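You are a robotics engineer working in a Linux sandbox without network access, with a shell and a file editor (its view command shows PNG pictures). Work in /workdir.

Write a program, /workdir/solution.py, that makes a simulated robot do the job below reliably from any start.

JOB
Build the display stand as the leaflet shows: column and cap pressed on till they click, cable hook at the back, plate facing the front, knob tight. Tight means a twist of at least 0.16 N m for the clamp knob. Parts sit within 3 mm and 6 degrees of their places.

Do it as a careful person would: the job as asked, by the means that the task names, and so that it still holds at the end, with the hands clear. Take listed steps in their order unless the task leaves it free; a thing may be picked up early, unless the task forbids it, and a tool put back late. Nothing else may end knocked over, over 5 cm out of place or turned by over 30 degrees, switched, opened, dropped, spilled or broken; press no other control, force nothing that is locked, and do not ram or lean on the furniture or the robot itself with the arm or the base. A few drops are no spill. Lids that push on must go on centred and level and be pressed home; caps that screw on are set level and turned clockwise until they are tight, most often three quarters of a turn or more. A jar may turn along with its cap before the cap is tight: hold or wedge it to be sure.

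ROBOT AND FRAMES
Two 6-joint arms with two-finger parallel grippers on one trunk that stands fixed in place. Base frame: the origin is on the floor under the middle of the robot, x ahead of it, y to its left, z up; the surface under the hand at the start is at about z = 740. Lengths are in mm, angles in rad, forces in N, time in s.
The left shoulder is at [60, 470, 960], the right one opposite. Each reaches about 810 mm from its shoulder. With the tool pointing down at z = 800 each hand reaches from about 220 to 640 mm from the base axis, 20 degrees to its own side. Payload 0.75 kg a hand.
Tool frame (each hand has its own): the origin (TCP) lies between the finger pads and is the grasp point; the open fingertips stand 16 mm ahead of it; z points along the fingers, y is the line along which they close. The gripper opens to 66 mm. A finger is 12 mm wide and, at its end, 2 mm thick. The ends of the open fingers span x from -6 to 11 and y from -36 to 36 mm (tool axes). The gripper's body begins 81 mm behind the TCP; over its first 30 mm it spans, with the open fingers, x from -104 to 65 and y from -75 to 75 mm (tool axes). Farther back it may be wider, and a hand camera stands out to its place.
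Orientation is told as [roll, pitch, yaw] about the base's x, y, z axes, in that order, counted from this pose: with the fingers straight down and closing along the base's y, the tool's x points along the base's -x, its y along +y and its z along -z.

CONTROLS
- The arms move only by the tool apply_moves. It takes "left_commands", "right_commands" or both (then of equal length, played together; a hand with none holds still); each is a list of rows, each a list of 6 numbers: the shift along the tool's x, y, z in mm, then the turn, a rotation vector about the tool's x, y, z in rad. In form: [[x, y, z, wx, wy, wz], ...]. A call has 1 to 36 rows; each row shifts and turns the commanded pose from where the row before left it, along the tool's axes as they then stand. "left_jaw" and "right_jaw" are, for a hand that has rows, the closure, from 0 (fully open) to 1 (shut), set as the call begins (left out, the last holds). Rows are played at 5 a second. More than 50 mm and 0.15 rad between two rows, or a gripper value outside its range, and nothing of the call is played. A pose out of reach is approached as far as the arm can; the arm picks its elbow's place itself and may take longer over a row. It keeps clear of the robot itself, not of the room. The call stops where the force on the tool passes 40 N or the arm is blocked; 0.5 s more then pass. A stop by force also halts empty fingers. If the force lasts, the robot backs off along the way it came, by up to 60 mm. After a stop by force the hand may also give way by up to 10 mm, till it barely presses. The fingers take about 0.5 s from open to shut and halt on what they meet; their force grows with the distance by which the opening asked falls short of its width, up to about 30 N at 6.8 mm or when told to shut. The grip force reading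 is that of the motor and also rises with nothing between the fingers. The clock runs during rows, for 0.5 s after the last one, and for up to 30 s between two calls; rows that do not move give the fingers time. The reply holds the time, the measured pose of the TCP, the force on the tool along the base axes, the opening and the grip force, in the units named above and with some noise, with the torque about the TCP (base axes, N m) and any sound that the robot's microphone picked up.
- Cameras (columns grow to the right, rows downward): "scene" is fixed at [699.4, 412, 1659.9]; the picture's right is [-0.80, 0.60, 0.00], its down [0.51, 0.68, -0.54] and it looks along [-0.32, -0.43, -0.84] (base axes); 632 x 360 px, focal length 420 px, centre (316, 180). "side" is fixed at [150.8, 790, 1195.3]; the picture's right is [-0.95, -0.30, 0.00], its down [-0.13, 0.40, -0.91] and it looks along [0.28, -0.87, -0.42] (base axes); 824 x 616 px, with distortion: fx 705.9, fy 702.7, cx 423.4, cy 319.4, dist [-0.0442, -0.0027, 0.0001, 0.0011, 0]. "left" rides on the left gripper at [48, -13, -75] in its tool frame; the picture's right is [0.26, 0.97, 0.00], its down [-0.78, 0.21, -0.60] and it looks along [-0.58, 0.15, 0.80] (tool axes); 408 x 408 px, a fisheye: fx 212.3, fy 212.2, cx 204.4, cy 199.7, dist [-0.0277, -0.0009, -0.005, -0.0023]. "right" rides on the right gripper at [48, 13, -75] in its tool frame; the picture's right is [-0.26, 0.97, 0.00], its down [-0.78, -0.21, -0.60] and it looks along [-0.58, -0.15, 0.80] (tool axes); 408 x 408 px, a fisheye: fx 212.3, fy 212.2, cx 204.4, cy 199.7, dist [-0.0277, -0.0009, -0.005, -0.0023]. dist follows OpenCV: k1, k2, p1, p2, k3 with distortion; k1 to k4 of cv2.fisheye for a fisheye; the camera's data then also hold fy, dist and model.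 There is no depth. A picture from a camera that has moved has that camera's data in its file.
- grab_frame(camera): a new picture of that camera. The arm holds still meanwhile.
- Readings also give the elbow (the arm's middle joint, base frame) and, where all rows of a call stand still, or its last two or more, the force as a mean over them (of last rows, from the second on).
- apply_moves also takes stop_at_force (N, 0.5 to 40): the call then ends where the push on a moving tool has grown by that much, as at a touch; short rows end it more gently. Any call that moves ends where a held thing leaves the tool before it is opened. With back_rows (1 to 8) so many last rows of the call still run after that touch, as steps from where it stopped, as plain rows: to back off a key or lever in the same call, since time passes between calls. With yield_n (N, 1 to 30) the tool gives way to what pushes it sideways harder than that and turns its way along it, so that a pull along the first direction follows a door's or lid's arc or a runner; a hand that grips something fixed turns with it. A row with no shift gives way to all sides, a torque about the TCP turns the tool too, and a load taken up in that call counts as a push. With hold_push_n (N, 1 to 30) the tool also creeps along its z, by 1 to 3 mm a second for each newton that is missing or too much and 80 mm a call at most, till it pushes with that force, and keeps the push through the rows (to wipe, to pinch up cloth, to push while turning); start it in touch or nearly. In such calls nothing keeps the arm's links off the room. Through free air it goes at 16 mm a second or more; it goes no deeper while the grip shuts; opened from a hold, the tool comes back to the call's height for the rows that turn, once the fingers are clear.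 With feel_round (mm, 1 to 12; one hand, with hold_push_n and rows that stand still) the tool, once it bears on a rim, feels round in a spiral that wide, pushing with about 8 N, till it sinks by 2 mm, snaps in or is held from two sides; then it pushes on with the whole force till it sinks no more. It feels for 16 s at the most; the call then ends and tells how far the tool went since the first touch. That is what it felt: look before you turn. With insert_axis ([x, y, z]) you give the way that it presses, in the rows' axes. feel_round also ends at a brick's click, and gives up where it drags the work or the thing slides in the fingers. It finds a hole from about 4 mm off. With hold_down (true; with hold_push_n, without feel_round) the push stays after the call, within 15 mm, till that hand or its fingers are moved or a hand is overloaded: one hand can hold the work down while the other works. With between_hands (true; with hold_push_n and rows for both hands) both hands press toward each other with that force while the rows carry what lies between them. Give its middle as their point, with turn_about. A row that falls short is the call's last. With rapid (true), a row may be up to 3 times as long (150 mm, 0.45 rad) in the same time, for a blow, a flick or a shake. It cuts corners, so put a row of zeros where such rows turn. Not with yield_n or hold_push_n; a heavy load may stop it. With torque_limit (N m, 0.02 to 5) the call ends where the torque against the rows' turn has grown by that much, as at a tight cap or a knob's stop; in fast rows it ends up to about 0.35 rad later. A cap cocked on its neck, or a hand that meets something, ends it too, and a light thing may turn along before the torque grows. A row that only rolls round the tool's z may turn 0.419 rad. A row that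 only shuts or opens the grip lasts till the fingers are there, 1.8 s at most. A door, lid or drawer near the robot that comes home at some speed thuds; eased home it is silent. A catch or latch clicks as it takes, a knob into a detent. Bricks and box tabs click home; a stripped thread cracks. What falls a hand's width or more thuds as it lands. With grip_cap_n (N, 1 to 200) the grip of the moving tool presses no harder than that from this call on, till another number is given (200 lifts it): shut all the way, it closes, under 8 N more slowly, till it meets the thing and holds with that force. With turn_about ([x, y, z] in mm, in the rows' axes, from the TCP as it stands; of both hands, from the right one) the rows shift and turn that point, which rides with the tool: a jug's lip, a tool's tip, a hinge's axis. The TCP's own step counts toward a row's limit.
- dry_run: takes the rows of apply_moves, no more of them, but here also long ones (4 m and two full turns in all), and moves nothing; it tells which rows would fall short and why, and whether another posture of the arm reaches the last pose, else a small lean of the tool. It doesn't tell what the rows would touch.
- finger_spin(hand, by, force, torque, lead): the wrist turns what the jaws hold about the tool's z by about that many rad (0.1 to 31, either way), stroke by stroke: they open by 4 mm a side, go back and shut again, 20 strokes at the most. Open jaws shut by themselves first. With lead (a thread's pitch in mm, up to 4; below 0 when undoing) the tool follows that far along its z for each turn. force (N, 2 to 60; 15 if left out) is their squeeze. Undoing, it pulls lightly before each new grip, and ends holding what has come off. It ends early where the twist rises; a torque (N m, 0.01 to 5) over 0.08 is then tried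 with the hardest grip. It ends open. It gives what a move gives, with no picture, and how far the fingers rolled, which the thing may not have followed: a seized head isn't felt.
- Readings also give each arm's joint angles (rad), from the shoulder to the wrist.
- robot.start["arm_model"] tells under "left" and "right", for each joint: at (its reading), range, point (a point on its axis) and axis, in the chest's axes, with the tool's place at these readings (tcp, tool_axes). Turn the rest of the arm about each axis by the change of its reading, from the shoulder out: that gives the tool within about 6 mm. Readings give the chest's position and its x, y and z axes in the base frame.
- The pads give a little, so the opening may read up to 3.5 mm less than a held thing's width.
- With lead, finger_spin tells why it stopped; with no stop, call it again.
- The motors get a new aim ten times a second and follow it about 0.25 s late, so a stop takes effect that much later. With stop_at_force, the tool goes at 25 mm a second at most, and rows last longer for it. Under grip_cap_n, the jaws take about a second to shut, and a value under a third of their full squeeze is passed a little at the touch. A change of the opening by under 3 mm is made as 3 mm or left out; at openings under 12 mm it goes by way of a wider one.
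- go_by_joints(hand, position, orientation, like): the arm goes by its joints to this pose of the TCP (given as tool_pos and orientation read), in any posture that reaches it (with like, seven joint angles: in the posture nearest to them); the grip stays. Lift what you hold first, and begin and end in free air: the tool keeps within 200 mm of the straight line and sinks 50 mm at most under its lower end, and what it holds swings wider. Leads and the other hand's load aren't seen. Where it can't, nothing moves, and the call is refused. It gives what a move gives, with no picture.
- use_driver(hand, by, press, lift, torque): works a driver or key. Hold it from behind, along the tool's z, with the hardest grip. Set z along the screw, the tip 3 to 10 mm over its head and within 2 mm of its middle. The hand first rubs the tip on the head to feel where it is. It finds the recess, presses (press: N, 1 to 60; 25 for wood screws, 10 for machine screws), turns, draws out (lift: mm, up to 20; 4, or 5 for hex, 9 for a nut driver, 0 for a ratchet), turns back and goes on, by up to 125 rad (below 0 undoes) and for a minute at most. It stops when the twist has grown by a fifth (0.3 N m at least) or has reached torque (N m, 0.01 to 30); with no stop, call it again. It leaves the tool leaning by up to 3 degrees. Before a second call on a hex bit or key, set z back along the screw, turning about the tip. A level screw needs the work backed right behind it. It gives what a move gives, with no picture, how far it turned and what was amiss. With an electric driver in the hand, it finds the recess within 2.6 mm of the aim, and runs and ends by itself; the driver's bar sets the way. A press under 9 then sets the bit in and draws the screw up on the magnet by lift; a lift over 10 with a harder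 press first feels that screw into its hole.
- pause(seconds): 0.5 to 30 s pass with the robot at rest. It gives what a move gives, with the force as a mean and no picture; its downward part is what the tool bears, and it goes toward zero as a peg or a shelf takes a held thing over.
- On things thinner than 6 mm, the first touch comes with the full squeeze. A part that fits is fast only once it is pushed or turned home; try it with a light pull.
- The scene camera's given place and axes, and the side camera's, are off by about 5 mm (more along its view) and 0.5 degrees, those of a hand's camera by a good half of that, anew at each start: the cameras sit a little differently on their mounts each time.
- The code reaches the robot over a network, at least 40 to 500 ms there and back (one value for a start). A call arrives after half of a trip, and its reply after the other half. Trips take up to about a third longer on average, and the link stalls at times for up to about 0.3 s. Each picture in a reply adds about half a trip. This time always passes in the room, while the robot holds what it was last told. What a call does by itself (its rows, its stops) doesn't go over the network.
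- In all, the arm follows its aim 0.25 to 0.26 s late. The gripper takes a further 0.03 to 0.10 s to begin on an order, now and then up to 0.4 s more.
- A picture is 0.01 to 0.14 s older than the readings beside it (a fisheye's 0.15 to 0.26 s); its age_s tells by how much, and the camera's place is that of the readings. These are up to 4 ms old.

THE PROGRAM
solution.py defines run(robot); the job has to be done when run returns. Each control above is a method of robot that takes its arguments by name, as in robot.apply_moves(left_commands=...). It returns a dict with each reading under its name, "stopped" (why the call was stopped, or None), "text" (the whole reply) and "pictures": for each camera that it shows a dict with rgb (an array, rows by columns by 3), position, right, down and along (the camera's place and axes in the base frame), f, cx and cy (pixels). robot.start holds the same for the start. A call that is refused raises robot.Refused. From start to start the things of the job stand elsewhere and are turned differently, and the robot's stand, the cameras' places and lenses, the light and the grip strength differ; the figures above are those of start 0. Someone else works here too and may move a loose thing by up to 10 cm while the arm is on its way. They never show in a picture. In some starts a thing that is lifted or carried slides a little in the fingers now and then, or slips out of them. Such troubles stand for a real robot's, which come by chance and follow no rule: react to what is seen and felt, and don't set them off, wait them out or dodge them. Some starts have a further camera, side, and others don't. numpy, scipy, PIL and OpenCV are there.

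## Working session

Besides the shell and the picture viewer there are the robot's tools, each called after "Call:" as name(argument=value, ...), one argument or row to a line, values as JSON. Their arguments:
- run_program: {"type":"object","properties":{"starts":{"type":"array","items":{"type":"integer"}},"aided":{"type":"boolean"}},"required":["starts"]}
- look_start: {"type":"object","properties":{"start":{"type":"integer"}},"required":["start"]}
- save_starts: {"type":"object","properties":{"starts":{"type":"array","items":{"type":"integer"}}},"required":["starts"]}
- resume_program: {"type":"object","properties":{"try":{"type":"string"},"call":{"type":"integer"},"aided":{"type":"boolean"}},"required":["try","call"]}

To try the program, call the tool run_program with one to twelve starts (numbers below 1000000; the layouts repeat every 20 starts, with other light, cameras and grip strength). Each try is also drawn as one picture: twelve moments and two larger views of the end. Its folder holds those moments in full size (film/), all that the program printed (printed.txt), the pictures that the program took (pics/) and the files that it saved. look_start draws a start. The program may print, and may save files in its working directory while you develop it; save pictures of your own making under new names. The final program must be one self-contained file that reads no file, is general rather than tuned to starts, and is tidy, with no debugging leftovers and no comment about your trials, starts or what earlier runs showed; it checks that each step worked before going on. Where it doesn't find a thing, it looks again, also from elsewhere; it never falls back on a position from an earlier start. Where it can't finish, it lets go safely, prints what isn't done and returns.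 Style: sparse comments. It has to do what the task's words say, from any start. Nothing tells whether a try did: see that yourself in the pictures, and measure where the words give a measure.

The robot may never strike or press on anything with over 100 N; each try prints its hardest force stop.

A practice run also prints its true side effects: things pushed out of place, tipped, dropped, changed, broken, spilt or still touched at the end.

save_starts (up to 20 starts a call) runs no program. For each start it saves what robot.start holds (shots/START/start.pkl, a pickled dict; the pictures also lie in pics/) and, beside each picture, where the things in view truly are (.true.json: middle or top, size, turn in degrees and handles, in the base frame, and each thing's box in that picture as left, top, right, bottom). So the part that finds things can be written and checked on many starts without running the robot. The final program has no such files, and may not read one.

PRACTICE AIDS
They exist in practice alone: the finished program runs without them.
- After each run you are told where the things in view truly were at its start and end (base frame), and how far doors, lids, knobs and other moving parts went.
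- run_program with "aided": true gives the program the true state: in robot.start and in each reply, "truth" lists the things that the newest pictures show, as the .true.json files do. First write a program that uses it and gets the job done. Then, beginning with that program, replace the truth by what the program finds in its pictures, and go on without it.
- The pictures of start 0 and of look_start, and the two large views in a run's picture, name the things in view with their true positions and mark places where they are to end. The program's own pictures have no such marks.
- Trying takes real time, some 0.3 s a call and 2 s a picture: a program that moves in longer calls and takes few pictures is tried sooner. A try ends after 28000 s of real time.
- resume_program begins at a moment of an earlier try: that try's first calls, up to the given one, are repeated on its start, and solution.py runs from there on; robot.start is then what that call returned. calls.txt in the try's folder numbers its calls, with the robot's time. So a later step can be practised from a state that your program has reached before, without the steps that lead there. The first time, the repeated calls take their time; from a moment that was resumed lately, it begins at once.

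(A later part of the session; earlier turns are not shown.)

Call:
run_program(
  starts=[200,201,203,205,207,208,209,210,213,214,217,219],
)

```text
start 200: the program ran to its end; ended at 885 s after 395 calls; force stops 0; side effects: none; picture: runs/036_start200/film.png
truly, at the start (base frame, mm): display stand foot middle [402.0, -68.0, 776.0], turned -7.0 degrees; column boot middle [535.0, 130.0, 758.0], turned -90.0 degrees; cable clip middle [433.0, 117.0, 755.0], turned -69.0 degrees; height spacer middle [416.0, 352.0, 757.0], turned 164.0 degrees; height spacer middle [306.0, 332.0, 757.0], turned -41.0 degrees; stand arm middle [398.0, -435.0, 779.0], turned -146.0 degrees; swivel washer middle [535.0, -325.0, 758.0], turned -90.0 degrees; mounting plate middle [512.0, -230.0, 799.0], turned -90.0 degrees; stand column middle [540.0, 230.0, 848.0], turned -90.0 degrees; clamp knob middle [437.0, -308.0, 756.0], turned 61.0 degrees; column cap middle [356.0, 153.0, 757.0], turned 5.0 degrees; cream parts board middle [445.0, -40.0, 774.0], turned -90.0 degrees; display stand leaflet middle [715.0, -40.0, 873.0], turned -90.0 degrees
truly, at the end (base frame, mm): display stand foot middle [402.0, -69.0, 776.0], turned -7.0 degrees; column boot middle [410.0, -14.0, 772.0], turned -97.0 degrees; cable clip middle [411.0, 0.0, 789.0], turned -7.0 degrees; height spacer middle [410.0, -14.0, 848.0], turned -6.0 degrees; height spacer middle [410.0, -14.0, 813.0], turned 174.0 degrees; stand arm middle [405.0, -44.0, 905.0], turned -7.0 degrees; swivel washer middle [400.0, -84.0, 902.0], turned 114.0 degrees; mounting plate middle [398.0, -102.0, 916.0], turned -8.0 degrees; stand column middle [409.0, -14.0, 862.0], turned 173.0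 degrees; clamp knob middle [400.0, -86.0, 939.0], turned 93.0 degrees; column cap middle [409.0, -14.0, 963.0], turned -7.0 degrees; cream parts board middle [445.0, -40.0, 774.0], turned -90.0 degrees
The column is on.
Trouble: the boot has shifted in the fingers.
The boot is on.
The clip is on.
The spacer is on.
The spacer is on.
The arm is on.
The washer is on.
The plate is on.
The cap is on.
The knob is on.

start 201: the program ran to its end; ended at 1121 s after 501 calls; force stops 0; side effects: none; picture: runs/036_start201/film.png
truly, at the start (base frame, mm): display stand foot middle [402.0, -36.0, 776.0], turned 159.0 degrees; column boot middle [573.0, 154.0, 758.0], turned 176.0 degrees; cable clip middle [419.0, 148.0, 755.0], turned -154.0 degrees; height spacer middle [398.0, 343.0, 757.0], turned -59.0 degrees; height spacer middle [283.0, 275.0, 763.0], turned -68.0 degrees; stand arm middle [337.0, -371.0, 786.0], turned 28.0 degrees; swivel washer middle [535.0, -325.0, 758.0], turned -90.0 degrees; mounting plate middle [512.0, -230.0, 799.0], turned -90.0 degrees; stand column middle [540.0, 230.0, 848.0], turned -90.0 degrees; clamp knob middle [444.0, -345.0, 756.0], turned -176.0 degrees; column cap middle [345.0, 130.0, 757.0], turned -90.0 degrees; cream parts board middle [445.0, -40.0, 774.0], turned -90.0 degrees; display stand leaflet middle [715.0, -40.0, 873.0], turned -90.0 degrees
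truly, at the end (base frame, mm): display stand foot middle [383.0, -51.0, 776.0], turned 153.0 degrees; column boot middle [358.0, -100.0, 772.0], turned 154.0 degrees; cable clip middle [352.0, -112.0, 789.0], turned 154.0 degrees; height spacer middle [358.0, -100.0, 848.0], turned 154.0 degrees; height spacer middle [358.0, -100.0, 813.0], turned 63.0 degrees; stand arm middle [372.0, -73.0, 905.0], turned 153.0 degrees; swivel washer middle [390.0, -37.0, 902.0], turned -165.0 degrees; mounting plate middle [398.0, -21.0, 916.0], turned 154.0 degrees; stand column middle [358.0, -100.0, 862.0], turned -117.0 degrees; clamp knob middle [391.0, -36.0, 939.0], turned -136.0 degrees; column cap middle [358.0, -100.0, 963.0], turned -116.0 degrees; cream parts board middle [445.0, -40.0, 774.0], turned -90.0 degrees; orange cloth middle [654.0, 427.0, 766.0], its own corners [[540.0, 469.0, 741.0], [680.0, 443.0, 741.0], [796.0, 349.0, 741.0], [598.0, 468.0, 800.0]], 19% lying open
Trouble: the column has shifted in the fingers.
The column is on.
Trouble: the boot has shifted in the fingers.
The boot is on.
The clip is on.
Trouble: the spacer slipped out of the fingers.
Trouble: the spacer is not on its post.
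The spacer is on.
The spacer is on.
The arm is on.
The washer is on.
The plate is on.
The cap is on.
The knob is on.

start 203: the program ran to its end; ended at 1095 s after 456 calls; force stops 0; side effects: none; picture: runs/036_start203/film.png
truly, at the start (base frame, mm): display stand foot middle [413.0, -63.0, 776.0], turned -171.0 degrees; column boot middle [540.0, 102.0, 758.0], turned 171.0 degrees; cable clip middle [437.0, 148.0, 755.0], turned -81.0 degrees; height spacer middle [288.0, 279.0, 763.0], turned -97.0 degrees; height spacer middle [431.0, 270.0, 765.0], turned 49.0 degrees; stand arm middle [378.0, -419.0, 779.0], turned 86.0 degrees; mounting plate middle [512.0, -230.0, 799.0], turned -90.0 degrees; stand column middle [526.0, 247.0, 766.0], turned 155.0 degrees; clamp knob middle [447.0, -293.0, 756.0], turned 14.0 degrees; column cap middle [332.0, 137.0, 757.0], turned -18.0 degrees; cream parts board middle [445.0, -40.0, 774.0], turned -90.0 degrees; display stand leaflet middle [719.0, -49.0, 873.0], turned -90.0 degrees
truly, at the end (base frame, mm): display stand foot middle [377.0, -48.0, 776.0], turned 168.0 degrees; column boot middle [365.0, -102.0, 772.0], turned 168.0 degrees; cable clip middle [362.0, -115.0, 789.0], turned 167.0 degrees; height spacer middle [365.0, -101.0, 813.0], turned -13.0 degrees; height spacer middle [365.0, -102.0, 848.0], turned 77.0 degrees; stand arm middle [372.0, -72.0, 905.0], turned 167.0 degrees; swivel washer middle [381.0, -33.0, 902.0], turned 177.0 degrees; mounting plate middle [385.0, -15.0, 916.0], turned 167.0 degrees; stand column middle [365.0, -101.0, 862.0], turned 167.0 degrees; clamp knob middle [381.0, -31.0, 939.0], turned 17.0 degrees; column cap middle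 [365.0, -101.0, 963.0], turned -13.0 degrees; cream parts board middle [445.0, -39.0, 774.0], turned -90.0 degrees
Trouble: the column is not where it was.
The column is on.
The boot is on.
The clip is on.
The spacer is on.
The spacer is on.
The arm is on.
The washer is on.
The plate is on.
The cap is on.
Trouble: the knob is not where it was.
The knob is on.

start 205: the program ran to its end; ended at 1078 s after 498 calls; force stops 0; side effects: none; picture: runs/036_start205/film.png
truly, at the start (base frame, mm): display stand foot middle [477.0, -10.0, 776.0], turned 116.0 degrees; column boot middle [300.0, -64.0, 758.0], turned 93.0 degrees; cable clip middle [296.0, 25.0, 756.0], turned -25.0 degrees; height spacer middle [432.0, 288.0, 765.0], turned -109.0 degrees; height spacer middle [342.0, 289.0, 765.0], turned -34.0 degrees; stand arm middle [351.0, -361.0, 786.0], turned -124.0 degrees; swivel washer middle [528.0, -315.0, 758.0], turned -91.0 degrees; mounting plate middle [507.0, -219.0, 799.0], turned -91.0 degrees; stand column middle [556.0, 210.0, 766.0], turned 4.0 degrees; clamp knob middle [448.0, -313.0, 756.0], turned -91.0 degrees; column cap middle [355.0, 167.0, 757.0], turned -133.0 degrees; cream parts board middle [443.0, -28.0, 774.0], turned -91.0 degrees; display stand leaflet middle [715.0, -40.0, 873.0], turned -90.0 degrees; orange cloth middle [654.0, 427.0, 766.0], its own corners [[540.0, 469.0, 741.0], [680.0, 443.0, 741.0], [796.0, 349.0, 741.0], [598.0, 468.0, 800.0]], 19% lying open
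truly, at the end (base frame, mm): display stand foot middle [402.0, -79.0, 776.0], turned 129.0 degrees; column boot middle [359.0, -114.0, 772.0], turned 39.0 degrees; cable clip middle [349.0, -122.0, 789.0], turned 130.0 degrees; height spacer middle [359.0, -114.0, 813.0], turned -50.0 degrees; height spacer middle [359.0, -114.0, 848.0], turned 39.0 degrees; stand arm middle [383.0, -95.0, 905.0], turned 129.0 degrees; swivel washer middle [414.0, -70.0, 902.0], turned -19.0 degrees; mounting plate middle [428.0, -58.0, 916.0], turned 130.0 degrees; stand column middle [359.0, -114.0, 862.0], turned 39.0 degrees; clamp knob middle [416.0, -69.0, 939.0], turned -96.0 degrees; column cap middle [359.0, -114.0, 963.0], turned -50.0 degrees; cream parts board middle [443.0, -28.0, 774.0], turned -91.0 degrees
The column is on.
Trouble: the boot has shifted in the fingers.
The boot is on.
The clip is on.
The spacer is on.
The spacer is on.
The arm is on.
The washer is on.
The plate is on.
The cap is on.
The knob is on.

start 207: the program ran to its end; ended at 1099 s after 492 calls; force stops 0; side effects: none; picture: runs/036_start207/film.png
truly, at the start (base frame, mm): display stand foot middle [495.0, -140.0, 776.0], turned -90.0 degrees; column boot middle [585.0, 30.0, 758.0], turned -90.0 degrees; cable clip middle [476.0, 51.0, 755.0], turned -166.0 degrees; height spacer middle [331.0, 172.0, 763.0], turned 121.0 degrees; height spacer middle [473.0, 207.0, 761.0], turned 9.0 degrees; stand arm middle [378.0, -379.0, 787.0], turned 103.0 degrees; swivel washer middle [585.0, -425.0, 758.0], turned -90.0 degrees; mounting plate middle [562.0, -330.0, 799.0], turned -90.0 degrees; stand column middle [590.0, 130.0, 848.0], turned -90.0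 degrees; clamp knob middle [517.0, -413.0, 756.0], turned -179.0 degrees; column cap middle [402.0, 14.0, 757.0], turned 25.0 degrees; cream parts board middle [495.0, -140.0, 774.0], turned -90.0 degrees
truly, at the end (base frame, mm): display stand foot middle [454.0, -96.0, 776.0], turned -67.0 degrees; column boot middle [505.0, -74.0, 772.0], turned -67.0 degrees; cable clip middle [517.0, -69.0, 789.0], turned -67.0 degrees; height spacer middle [505.0, -74.0, 848.0], turned -156.0 degrees; height spacer middle [505.0, -74.0, 813.0], turned 23.0 degrees; stand arm middle [477.0, -85.0, 905.0], turned -67.0 degrees; swivel washer middle [440.0, -101.0, 902.0], turned -40.0 degrees; mounting plate middle [423.0, -108.0, 916.0], turned -67.0 degrees; stand column middle [505.0, -74.0, 862.0], turned -157.0 degrees; clamp knob middle [439.0, -102.0, 939.0], turned -141.0 degrees; column cap middle [505.0, -74.0, 963.0], turned 23.0 degrees; cream parts board middle [495.0, -140.0, 774.0], turned -90.0 degrees
The column is on.
The boot is on.
The clip is on.
The spacer is on.
The spacer is on.
The arm is on.
The washer is on.
The plate is on.
The cap is on.
The knob is on.

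start 208: the program ran to its end; ended at 981 s after 440 calls; force stops 0; side effects: none; picture: runs/036_start208/film.png
truly, at the start (base frame, mm): display stand foot middle [445.0, -40.0, 776.0], turned -90.0 degrees; column boot middle [535.0, 130.0, 758.0], turned -90.0 degrees; cable clip middle [439.0, 130.0, 755.0], turned -90.0 degrees; height spacer middle [422.0, 332.0, 757.0], turned 176.0 degrees; height spacer middle [327.0, 368.0, 757.0], turned 24.0 degrees; stand arm middle [277.0, -249.0, 785.0], turned 174.0 degrees; swivel washer middle [535.0, -325.0, 758.0], turned -90.0 degrees; mounting plate middle [512.0, -230.0, 799.0], turned -90.0 degrees; stand column middle [543.0, 195.0, 766.0], turned -4.0 degrees; clamp knob middle [455.0, -325.0, 756.0], turned -90.0 degrees; column cap middle [330.0, 165.0, 757.0], turned 48.0 degrees; cream parts board middle [445.0, -40.0, 774.0], turned -90.0 degrees; display stand leaflet middle [720.0, -66.0, 873.0], turned -90.0 degrees; orange cloth middle [654.0, 427.0, 766.0], its own corners [[540.0, 469.0, 741.0], [680.0, 443.0, 741.0], [796.0, 349.0, 741.0], [598.0, 468.0, 800.0]], 19% lying open
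truly, at the end (base frame, mm): display stand foot middle [365.0, -42.0, 776.0], turned -93.0 degrees; column boot middle [419.0, -45.0, 772.0], turned 177.0 degrees; cable clip middle [433.0, -46.0, 789.0], turned -93.0 degrees; height spacer middle [420.0, -45.0, 848.0], turned -4.0 degrees; height spacer middle [419.0, -45.0, 813.0], turned 177.0 degrees; stand arm middle [390.0, -43.0, 905.0], turned -93.0 degrees; swivel washer middle [349.0, -40.0, 902.0], turned -42.0 degrees; mounting plate middle [331.0, -40.0, 916.0], turned -91.0 degrees; stand column middle [419.0, -45.0, 862.0], turned 177.0 degrees; clamp knob middle [348.0, -40.0, 939.0], turned -48.0 degrees; column cap middle [419.0, -45.0, 963.0], turned 87.0 degrees; cream parts board middle [445.0, -39.0, 774.0], turned -90.0 degrees
The column is on.
The boot is on.
The clip is on.
The spacer is on.
The spacer is on.
The arm is on.
The washer is on.
The plate is on.
The cap is on.
The knob is on.

start 209: the program ran to its end; ended at 825 s after 349 calls; force stops 0; side effects: none; picture: runs/036_start209/film.png
truly, at the start (base frame, mm): display stand foot middle [348.0, -93.0, 776.0], turned 88.0 degrees; column boot middle [357.0, 121.0, 758.0], turned 85.0 degrees; cable clip middle [518.0, -96.0, 755.0], turned -154.0 degrees; height spacer middle [361.0, 305.0, 757.0], turned -126.0 degrees; height spacer middle [395.0, 218.0, 765.0], turned 3.0 degrees; stand arm middle [322.0, -320.0, 787.0], turned 31.0 degrees; swivel washer middle [485.0, -375.0, 758.0], turned -90.0 degrees; mounting plate middle [462.0, -280.0, 799.0], turned -90.0 degrees; stand column middle [490.0, 180.0, 848.0], turned -90.0 degrees; clamp knob middle [405.0, -375.0, 756.0], turned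 -90.0 degrees; column cap middle [295.0, 80.0, 757.0], turned -90.0 degrees; cream parts board middle [395.0, -90.0, 774.0], turned -90.0 degrees; display stand leaflet middle [666.0, -70.0, 873.0], turned -90.0 degrees
truly, at the end (base frame, mm): display stand foot middle [348.0, -93.0, 776.0], turned 88.0 degrees; column boot middle [293.0, -91.0, 772.0], turned -1.0 degrees; cable clip middle [279.0, -91.0, 789.0], turned 89.0 degrees; height spacer middle [293.0, -90.0, 813.0], turned 89.0 degrees; height spacer middle [293.0, -91.0, 848.0], turned -1.0 degrees; stand arm middle [323.0, -91.0, 905.0], turned 89.0 degrees; swivel washer middle [364.0, -93.0, 902.0], turned -16.0 degrees; mounting plate middle [382.0, -93.0, 916.0], turned 86.0 degrees; stand column middle [293.0, -91.0, 862.0], turned 179.0 degrees; clamp knob middle [365.0, -92.0, 939.0], turned -47.0 degrees; column cap middle [293.0, -91.0, 963.0], turned -92.0 degrees; cream parts board middle [395.0, -90.0, 774.0], turned -90.0 degrees; orange cloth middle [604.0, 377.0, 766.0], its own corners [[490.0, 419.0, 741.0], [630.0, 393.0, 741.0], [746.0, 299.0, 741.0], [548.0, 418.0, 800.0]], 19% lying open
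The column is on.
The boot is on.
The clip is on.
The spacer is on.
The spacer is on.
The arm is on.
The washer is on.
The plate is on.
The cap is on.
The knob is on.

start 210: the program ran to its end; ended at 937 s after 377 calls; force stops 0; side effects: none; picture: runs/036_start210/film.png
truly, at the start (base frame, mm): display stand foot middle [495.0, -90.0, 776.0], turned -90.0 degrees; column boot middle [517.0, 183.0, 758.0], turned 82.0 degrees; cable clip middle [489.0, 80.0, 755.0], turned -90.0 degrees; height spacer middle [438.0, 165.0, 765.0], turned 161.0 degrees; height spacer middle [394.0, 307.0, 757.0], turned -18.0 degrees; stand arm middle [436.0, -452.0, 779.0], turned 90.0 degrees; swivel washer middle [585.0, -375.0, 758.0], turned -90.0 degrees; mounting plate middle [562.0, -280.0, 799.0], turned -90.0 degrees; stand column middle [590.0, 180.0, 848.0], turned -90.0 degrees; clamp knob middle [505.0, -375.0, 756.0], turned -90.0 degrees; column cap middle [375.0, 87.0, 757.0], turned -80.0 degrees; cream parts board middle [495.0, -90.0, 774.0], turned -90.0 degrees
truly, at the end (base frame, mm): display stand foot middle [435.0, -68.0, 776.0], turned -70.0 degrees; column boot middle [487.0, -49.0, 772.0], turned 110.0 degrees; cable clip middle [500.0, -45.0, 789.0], turned -70.0 degrees; height spacer middle [487.0, -49.0, 848.0], turned -160.0 degrees; height spacer middle [487.0, -49.0, 813.0], turned -160.0 degrees; stand arm middle [458.0, -59.0, 905.0], turned -70.0 degrees; swivel washer middle [421.0, -73.0, 902.0], turned -14.0 degrees; mounting plate middle [404.0, -79.0, 916.0], turned -70.0 degrees; stand column middle [487.0, -50.0, 862.0], turned -160.0 degrees; clamp knob middle [419.0, -74.0, 939.0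], turned -58.0 degrees; column cap middle [487.0, -50.0, 963.0], turned -70.0 degrees; cream parts board middle [495.0, -90.0, 774.0], turned -90.0 degrees
The column is on.
The boot is on.
The clip is on.
The spacer is on.
The spacer is on.
The arm is on.
The washer is on.
The plate is on.
The cap is on.
The knob is on.

start 213: the program ran to its end; ended at 1658 s after 651 calls; force stops 0; side effects: none; picture: runs/036_start213/film.png
truly, at the start (base frame, mm): display stand foot middle [492.0, -61.0, 776.0], turned 86.0 degrees; column boot middle [640.0, 86.0, 758.0], turned 143.0 degrees; cable clip middle [533.0, 154.0, 755.0], turned -91.0 degrees; height spacer middle [519.0, 283.0, 764.0], turned 110.0 degrees; height spacer middle [446.0, 242.0, 765.0], turned -35.0 degrees; stand arm middle [441.0, -288.0, 787.0], turned 142.0 degrees; swivel washer middle [627.0, -327.0, 758.0], turned -88.0 degrees; mounting plate middle [602.0, -232.0, 799.0], turned -88.0 degrees; stand column middle [616.0, 228.0, 848.0], turned -88.0 degrees; clamp knob middle [547.0, -329.0, 756.0], turned -88.0 degrees; column cap middle [408.0, 123.0, 757.0], turned -170.0 degrees; cream parts board middle [529.0, -44.0, 774.0], turned -88.0 degrees
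truly, at the end (base frame, mm): display stand foot middle [431.0, -92.0, 776.0], turned 104.0 degrees; column boot middle [377.0, -105.0, 771.0], turned 104.0 degrees; cable clip middle [364.0, -109.0, 788.0], turned 104.0 degrees; height spacer middle [377.0, -105.0, 813.0], turned -76.0 degrees; height spacer middle [376.0, -105.0, 848.0], turned 14.0 degrees; stand arm middle [404.0, -96.0, 905.0], turned 104.0 degrees; swivel washer middle [444.0, -86.0, 902.0], turned -96.0 degrees; mounting plate middle [461.0, -81.0, 917.0], turned 104.0 degrees; stand column middle [376.0, -104.0, 861.0], turned -166.0 degrees; clamp knob middle [444.0, -85.0, 939.0], turned -77.0 degrees; column cap middle [374.0, -103.0, 962.0], turned 105.0 degrees
The column is on.
The boot is on.
The clip is on.
The spacer is on.
Trouble: the spacer has shifted.
The spacer is on.
The arm is on.
The washer is on.
The plate is on.
Trouble: the cap does not go onto its place.
The cap is on.
Trouble: neither hand can get at the plate.
Trouble: neither hand can get at the plate.
Trouble: neither hand can get at the plate.
Trouble: neither hand can get at the plate.
The knob is on.

start 214: the program ran to its end; ended at 1427 s after 649 calls; force stops 0; side effects: none; picture: runs/036_start214/film.png
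truly, at the start (base frame, mm): display stand foot middle [545.0, -40.0, 776.0], turned -90.0 degrees; column boot middle [630.0, 162.0, 758.0], turned 74.0 degrees; cable clip middle [395.0, 20.0, 755.0], turned 123.0 degrees; height spacer middle [547.0, 239.0, 765.0], turned 77.0 degrees; height spacer middle [449.0, 356.0, 757.0], turned 137.0 degrees; stand arm middle [459.0, -249.0, 787.0], turned -56.0 degrees; swivel washer middle [635.0, -325.0, 758.0], turned -90.0 degrees; mounting plate middle [612.0, -230.0, 799.0], turned -90.0 degrees; stand column middle [677.0, 296.0, 764.0], turned 72.0 degrees; clamp knob middle [555.0, -325.0, 756.0], turned -90.0 degrees; column cap middle [448.0, 160.0, 757.0], turned 167.0 degrees; cream parts board middle [545.0, -40.0, 774.0], turned -90.0 degrees
truly, at the end (base frame, mm): display stand foot middle [440.0, -46.0, 775.0], turned -89.0 degrees; column boot middle [495.0, -45.0, 772.0], turned 0.0 degrees; cable clip middle [509.0, -45.0, 789.0], turned -90.0 degrees; height spacer middle [494.0, -45.0, 848.0], turned 90.0 degrees; height spacer middle [495.0, -45.0, 813.0], turned -180.0 degrees; stand arm middle [463.0, -45.0, 904.0], turned -89.0 degrees; swivel washer middle [423.0, -46.0, 900.0], turned -77.0 degrees; mounting plate middle [404.0, -46.0, 914.0], turned -91.0 degrees; stand column middle [494.0, -45.0, 862.0], turned 91.0 degrees; clamp knob middle [420.0, -46.0, 937.0], turned -106.0 degrees; column cap middle [492.0, -45.0, 963.0], turned -179.0 degrees
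The column is on.
Trouble: the boot has shifted in the fingers.
Trouble: the boot has shifted in the fingers.
Trouble: the boot has shifted in the fingers.
Trouble: the boot has shifted in the fingers.
The boot is on.
The clip is on.
The spacer is on.
The spacer is on.
The arm is on.
The washer is on.
The plate is on.
The cap is on.
The knob is on.

start 217: the program ran to its end; ended at 946 s after 442 calls; force stops 0; side effects: none; picture: runs/036_start217/film.png
truly, at the start (base frame, mm): display stand foot middle [490.0, -115.0, 776.0], turned -5.0 degrees; column boot middle [569.0, 51.0, 758.0], turned -102.0 degrees; cable clip middle [304.0, -24.0, 755.0], turned -140.0 degrees; height spacer middle [378.0, 177.0, 765.0], turned 92.0 degrees; height spacer middle [309.0, 205.0, 765.0], turned 36.0 degrees; stand arm middle [357.0, -377.0, 787.0], turned -96.0 degrees; swivel washer middle [535.0, -375.0, 758.0], turned -90.0 degrees; mounting plate middle [512.0, -280.0, 799.0], turned -90.0 degrees; stand column middle [550.0, 168.0, 766.0], turned -4.0 degrees; clamp knob middle [455.0, -375.0, 756.0], turned -90.0 degrees; column cap middle [359.0, 105.0, 757.0], turned 75.0 degrees; cream parts board middle [445.0, -90.0, 774.0], turned -90.0 degrees; display stand leaflet middle [715.0, -90.0, 873.0], turned -90.0 degrees
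truly, at the end (base frame, mm): display stand foot middle [416.0, -112.0, 776.0], turned 47.0 degrees; column boot middle [375.0, -75.0, 772.0], turned -133.0 degrees; cable clip middle [365.0, -65.0, 789.0], turned 47.0 degrees; height spacer middle [375.0, -74.0, 848.0], turned 137.0 degrees; height spacer middle [375.0, -74.0, 813.0], turned -42.0 degrees; stand arm middle [397.0, -95.0, 905.0], turned 47.0 degrees; swivel washer middle [427.0, -123.0, 902.0], turned 160.0 degrees; mounting plate middle [440.0, -135.0, 916.0], turned 49.0 degrees; stand column middle [375.0, -75.0, 862.0], turned 137.0 degrees; clamp knob middle [428.0, -124.0, 939.0], turned -55.0 degrees; column cap middle [375.0, -75.0, 963.0], turned 46.0 degrees; cream parts board middle [445.0, -90.0, 774.0], turned -90.0 degrees; orange cloth middle [654.0, 377.0, 766.0], its own corners [[540.0, 419.0, 741.0], [680.0, 393.0, 741.0], [796.0, 299.0, 741.0], [598.0, 418.0, 800.0]], 19% lying open
The column is on.
The boot is on.
The clip is on.
The spacer is on.
The spacer is on.
The arm is on.
The washer is on.
The plate is on.
The cap is on.
The knob is on.

start 219: the program ran to its end; ended at 982 s after 434 calls; force stops 0; side effects: none; picture: runs/036_start219/film.png
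truly, at the start (base frame, mm): display stand foot middle [535.0, -99.0, 776.0], turned -88.0 degrees; column boot middle [646.0, 57.0, 758.0], turned -171.0 degrees; cable clip middle [512.0, 49.0, 755.0], turned 81.0 degrees; height spacer middle [538.0, 290.0, 757.0], turned -99.0 degrees; height spacer middle [397.0, 206.0, 765.0], turned 105.0 degrees; stand arm middle [435.0, -320.0, 787.0], turned 177.0 degrees; swivel washer middle [635.0, -380.0, 758.0], turned -88.0 degrees; mounting plate middle [609.0, -286.0, 799.0], turned -88.0 degrees; stand column middle [619.0, 175.0, 848.0], turned -88.0 degrees; clamp knob middle [555.0, -383.0, 756.0], turned -88.0 degrees; column cap middle [428.0, 67.0, 757.0], turned -88.0 degrees; cream parts board middle [535.0, -99.0, 774.0], turned -88.0 degrees
truly, at the end (base frame, mm): display stand foot middle [468.0, -78.0, 776.0], turned -64.0 degrees; column boot middle [517.0, -53.0, 772.0], turned -154.0 degrees; cable clip middle [511.0, -41.0, 789.0], turned 27.0 degrees; height spacer middle [517.0, -53.0, 813.0], turned -63.0 degrees; height spacer middle [517.0, -54.0, 848.0], turned -154.0 degrees; stand arm middle [490.0, -66.0, 905.0], turned -64.0 degrees; swivel washer middle [454.0, -84.0, 902.0], turned -36.0 degrees; mounting plate middle [437.0, -92.0, 916.0], turned -64.0 degrees; stand column middle [517.0, -53.0, 862.0], turned -154.0 degrees; clamp knob middle [452.0, -85.0, 939.0], turned -55.0 degrees; column cap middle [517.0, -53.0, 963.0], turned -63.0 degrees; cream parts board middle [535.0, -99.0, 774.0], turned -88.0 degrees
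The column is on.
The boot is on.
The clip is on.
The spacer is on.
The spacer is on.
The arm is on.
The washer is on.
The plate is on.
Trouble: the fingers did not get round the cap.
The cap is on.
The knob is on.
```

```bash
cd /workdir; ls runs/036_start219/pics | tr '\n' ' ' | cut -c1-2500; echo; sed -n '75,150p' runs/036_start219/calls.txt | awk '{printf "%s:%s:%s ", $1,$2,substr($4,1,5)}'
```

```text
000_left.json 000_left.png 000_right.json 000_right.png 000_scene.json 000_scene.png 000_side.json 000_side.png 005_left.json 005_left.png 008_left.json 008_left.png 010_left.json 010_left.png 013_left.json 013_left.png 015_left.json 015_left.png 018_left.json 018_left.png 020_right.json 020_right.png 023_right.json 023_right.png 025_right.json 025_right.png 028_right.json 028_right.png 030_right.json 030_right.png 033_right.json 033_right.png 036_right.json 036_right.png 038_right.json 038_right.png 058_right.json 058_right.png 062_left.json 062_left.png 065_left.json 065_left.png 069_left.json 069_left.png 072_left.json 072_left.png 078_left.json 078_left.png 091_left.json 091_left.png 093_left.json 093_left.png 102_left.json 102_left.png 105_left.json 105_left.png 107_left.json 107_left.png 111_left.json 111_left.png 114_left.json 114_left.png 119_left.json 119_left.png 126_left.json 126_left.png 130_left.json 130_left.png 137_left.json 137_left.png 139_left.json 139_left.png 141_left.json 141_left.png 148_left.json 148_left.png 150_left.json 150_left.png 152_left.json 152_left.png 158_left.json 158_left.png 160_left.json 160_left.png 170_right.json 170_right.png 172_right.json 172_right.png 176_right.json 176_right.png 178_right.json 178_right.png 185_right.json 185_right.png 190_right.json 190_right.png 196_right.json 196_right.png 199_right.json 199_right.png 204_right.json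 204_right.png 212_right.json 212_right.png 215_left.json 215_left.png 218_left.json 218_left.png 222_left.json 222_left.png 224_left.json 224_left.png 230_left.json 230_left.png 236_left.json 236_left.png 238_left.json 238_left.png 240_left.json 240_left.png 245_left.json 245_left.png 247_left.json 247_left.png 253_left.json 253_left.png 260_right.json 260_right.png 263_right.json 263_right.png 265_right.json 265_right.png 269_right.json 269_right.png 271_right.json 271_right.png 278_right.json 278_right.png 285_right.json 285_right.png 287_right.json 287_right.png 289_right.json 289_right.png 301_right.json 301_right.png 303_right.json 303_right.png 306_right.json 306_right.png 313_right.json 313_right.png 319_right.json 319_right.png 321_right.json 321_right.png 323_right.json 323_right.png 329_right.json 329_right.png 332_right.json 332_right.png 339_right.json 339_right.png 343_right.json 343_right.png 350_right.json 350_right.png 352_right.json 352_right.png 354_right.json 354_right.png 369_left.json 369_left.png 371_left.json 371_left.png 375_left.json 375_left.png 377_left.

75:165.4:apply 76:165.5:grab_ 77:167.9:apply 78:169.2:apply 79:170.4:apply 80:171.6:apply 81:175.8:apply 82:177.4:apply 83:180.2:apply 84:180.3:grab_ 85:183.3:apply 86:183.4:grab_ 87:185.7:apply 88:185.8:grab_ 89:188.0:apply 90:189.4:apply 91:191.6:apply 92:191.7:grab_ 93:198.8:apply 94:198.8:grab_ 95:202.2:apply 96:203.5:apply 97:205.5:apply 98:206.9:apply 99:207.1:grab_ 100:210.5:apply 101:211.8:apply 102:213.2:apply 103:215.2:apply 104:216.6:apply 105:216.7:grab_ 106:219.7:apply 107:221.7:apply 108:221.8:grab_ 109:228.3:apply 110:229.1:apply 111:230.3:apply 112:233.0:apply 113:235.2:apply 114:235.3:grab_ 115:240.7:apply 116:240.8:grab_ 117:242.9:apply 118:243.0:grab_ 119:245.3:apply 120:246.5:apply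 121:249.5:apply 122:251.3:apply 123:254.0:apply 124:254.2:grab_ 125:258.1:apply 126:258.2:grab_ 127:260.6:apply 128:260.7:grab_ 129:262.4:apply 130:264.2:apply 131:265.6:apply 132:267.8:apply 133:267.9:grab_ 134:274.4:apply 135:274.5:grab_ 136:278.7:apply 137:280.8:apply 138:281.7:apply 139:283.1:apply 140:285.9:apply 141:291.1:apply 142:296.6:apply 143:296.7:grab_ 144:299.0:apply 145:299.1:grab_ 146:301.3:apply 147:302.7:apply 148:305.0:apply 149:305.1:grab_ 150:311.7:apply 
```

View /workdir/runs/036_start219/film.png

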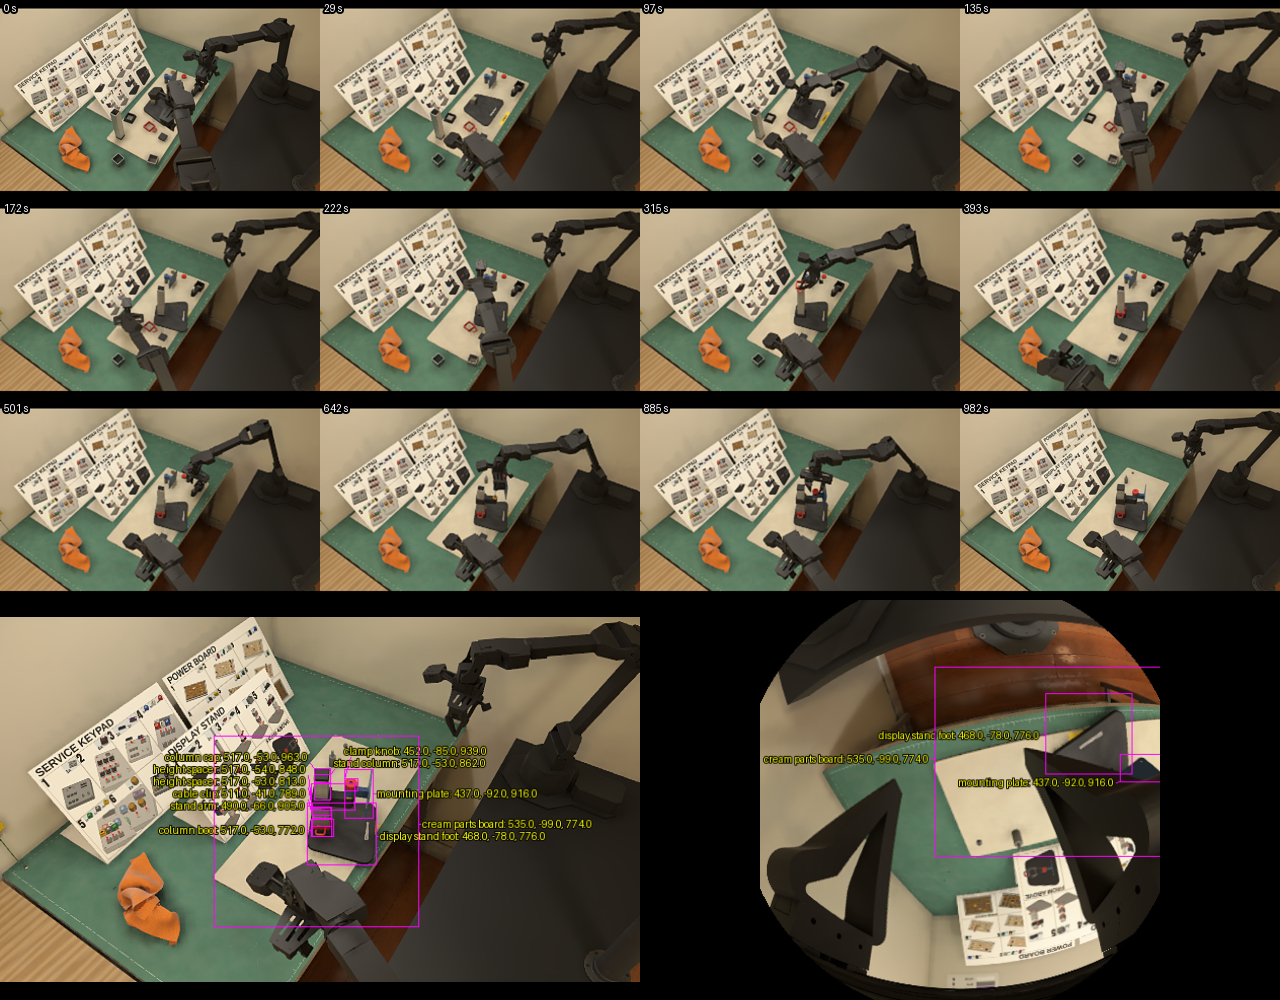

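```bash
cd /workdir; cat > mont.py <<'EOF'
import sys,glob,cv2,numpy as np
d=sys.argv[1]; a,b=int(sys.argv[2]),int(sys.argv[3]); cols=int(sys.argv[4]) if len(sys.argv)>4 else 5
fs=[f for f in sorted(glob.glob(f'runs/{d}/pics/*.png')) if a<=int(f.split('/')[-1].split('_')[0])<=b and ('left' in f or 'right' in f)]
ims=[]
for f in fs:
    im=(255*(cv2.imread(f)/255.)**0.75).astype(np.uint8); im=cv2.resize(im,(340,340),interpolation=cv2.INTER_AREA) if cols>4 else im
    cv2.putText(im,f.split('/')[-1][:-4],(2,14),0,0.5,(0,255,255),1); ims.append(im)
while len(ims)%cols: ims.append(0*ims[0])
cv2.imwrite('pics/a.png',np.vstack([np.hstack(ims[i:i+cols]) for i in range(0,len(ims),cols)]))
EOF
python3 mont.py 036_start219 137 212
```

```text
(no output)
```

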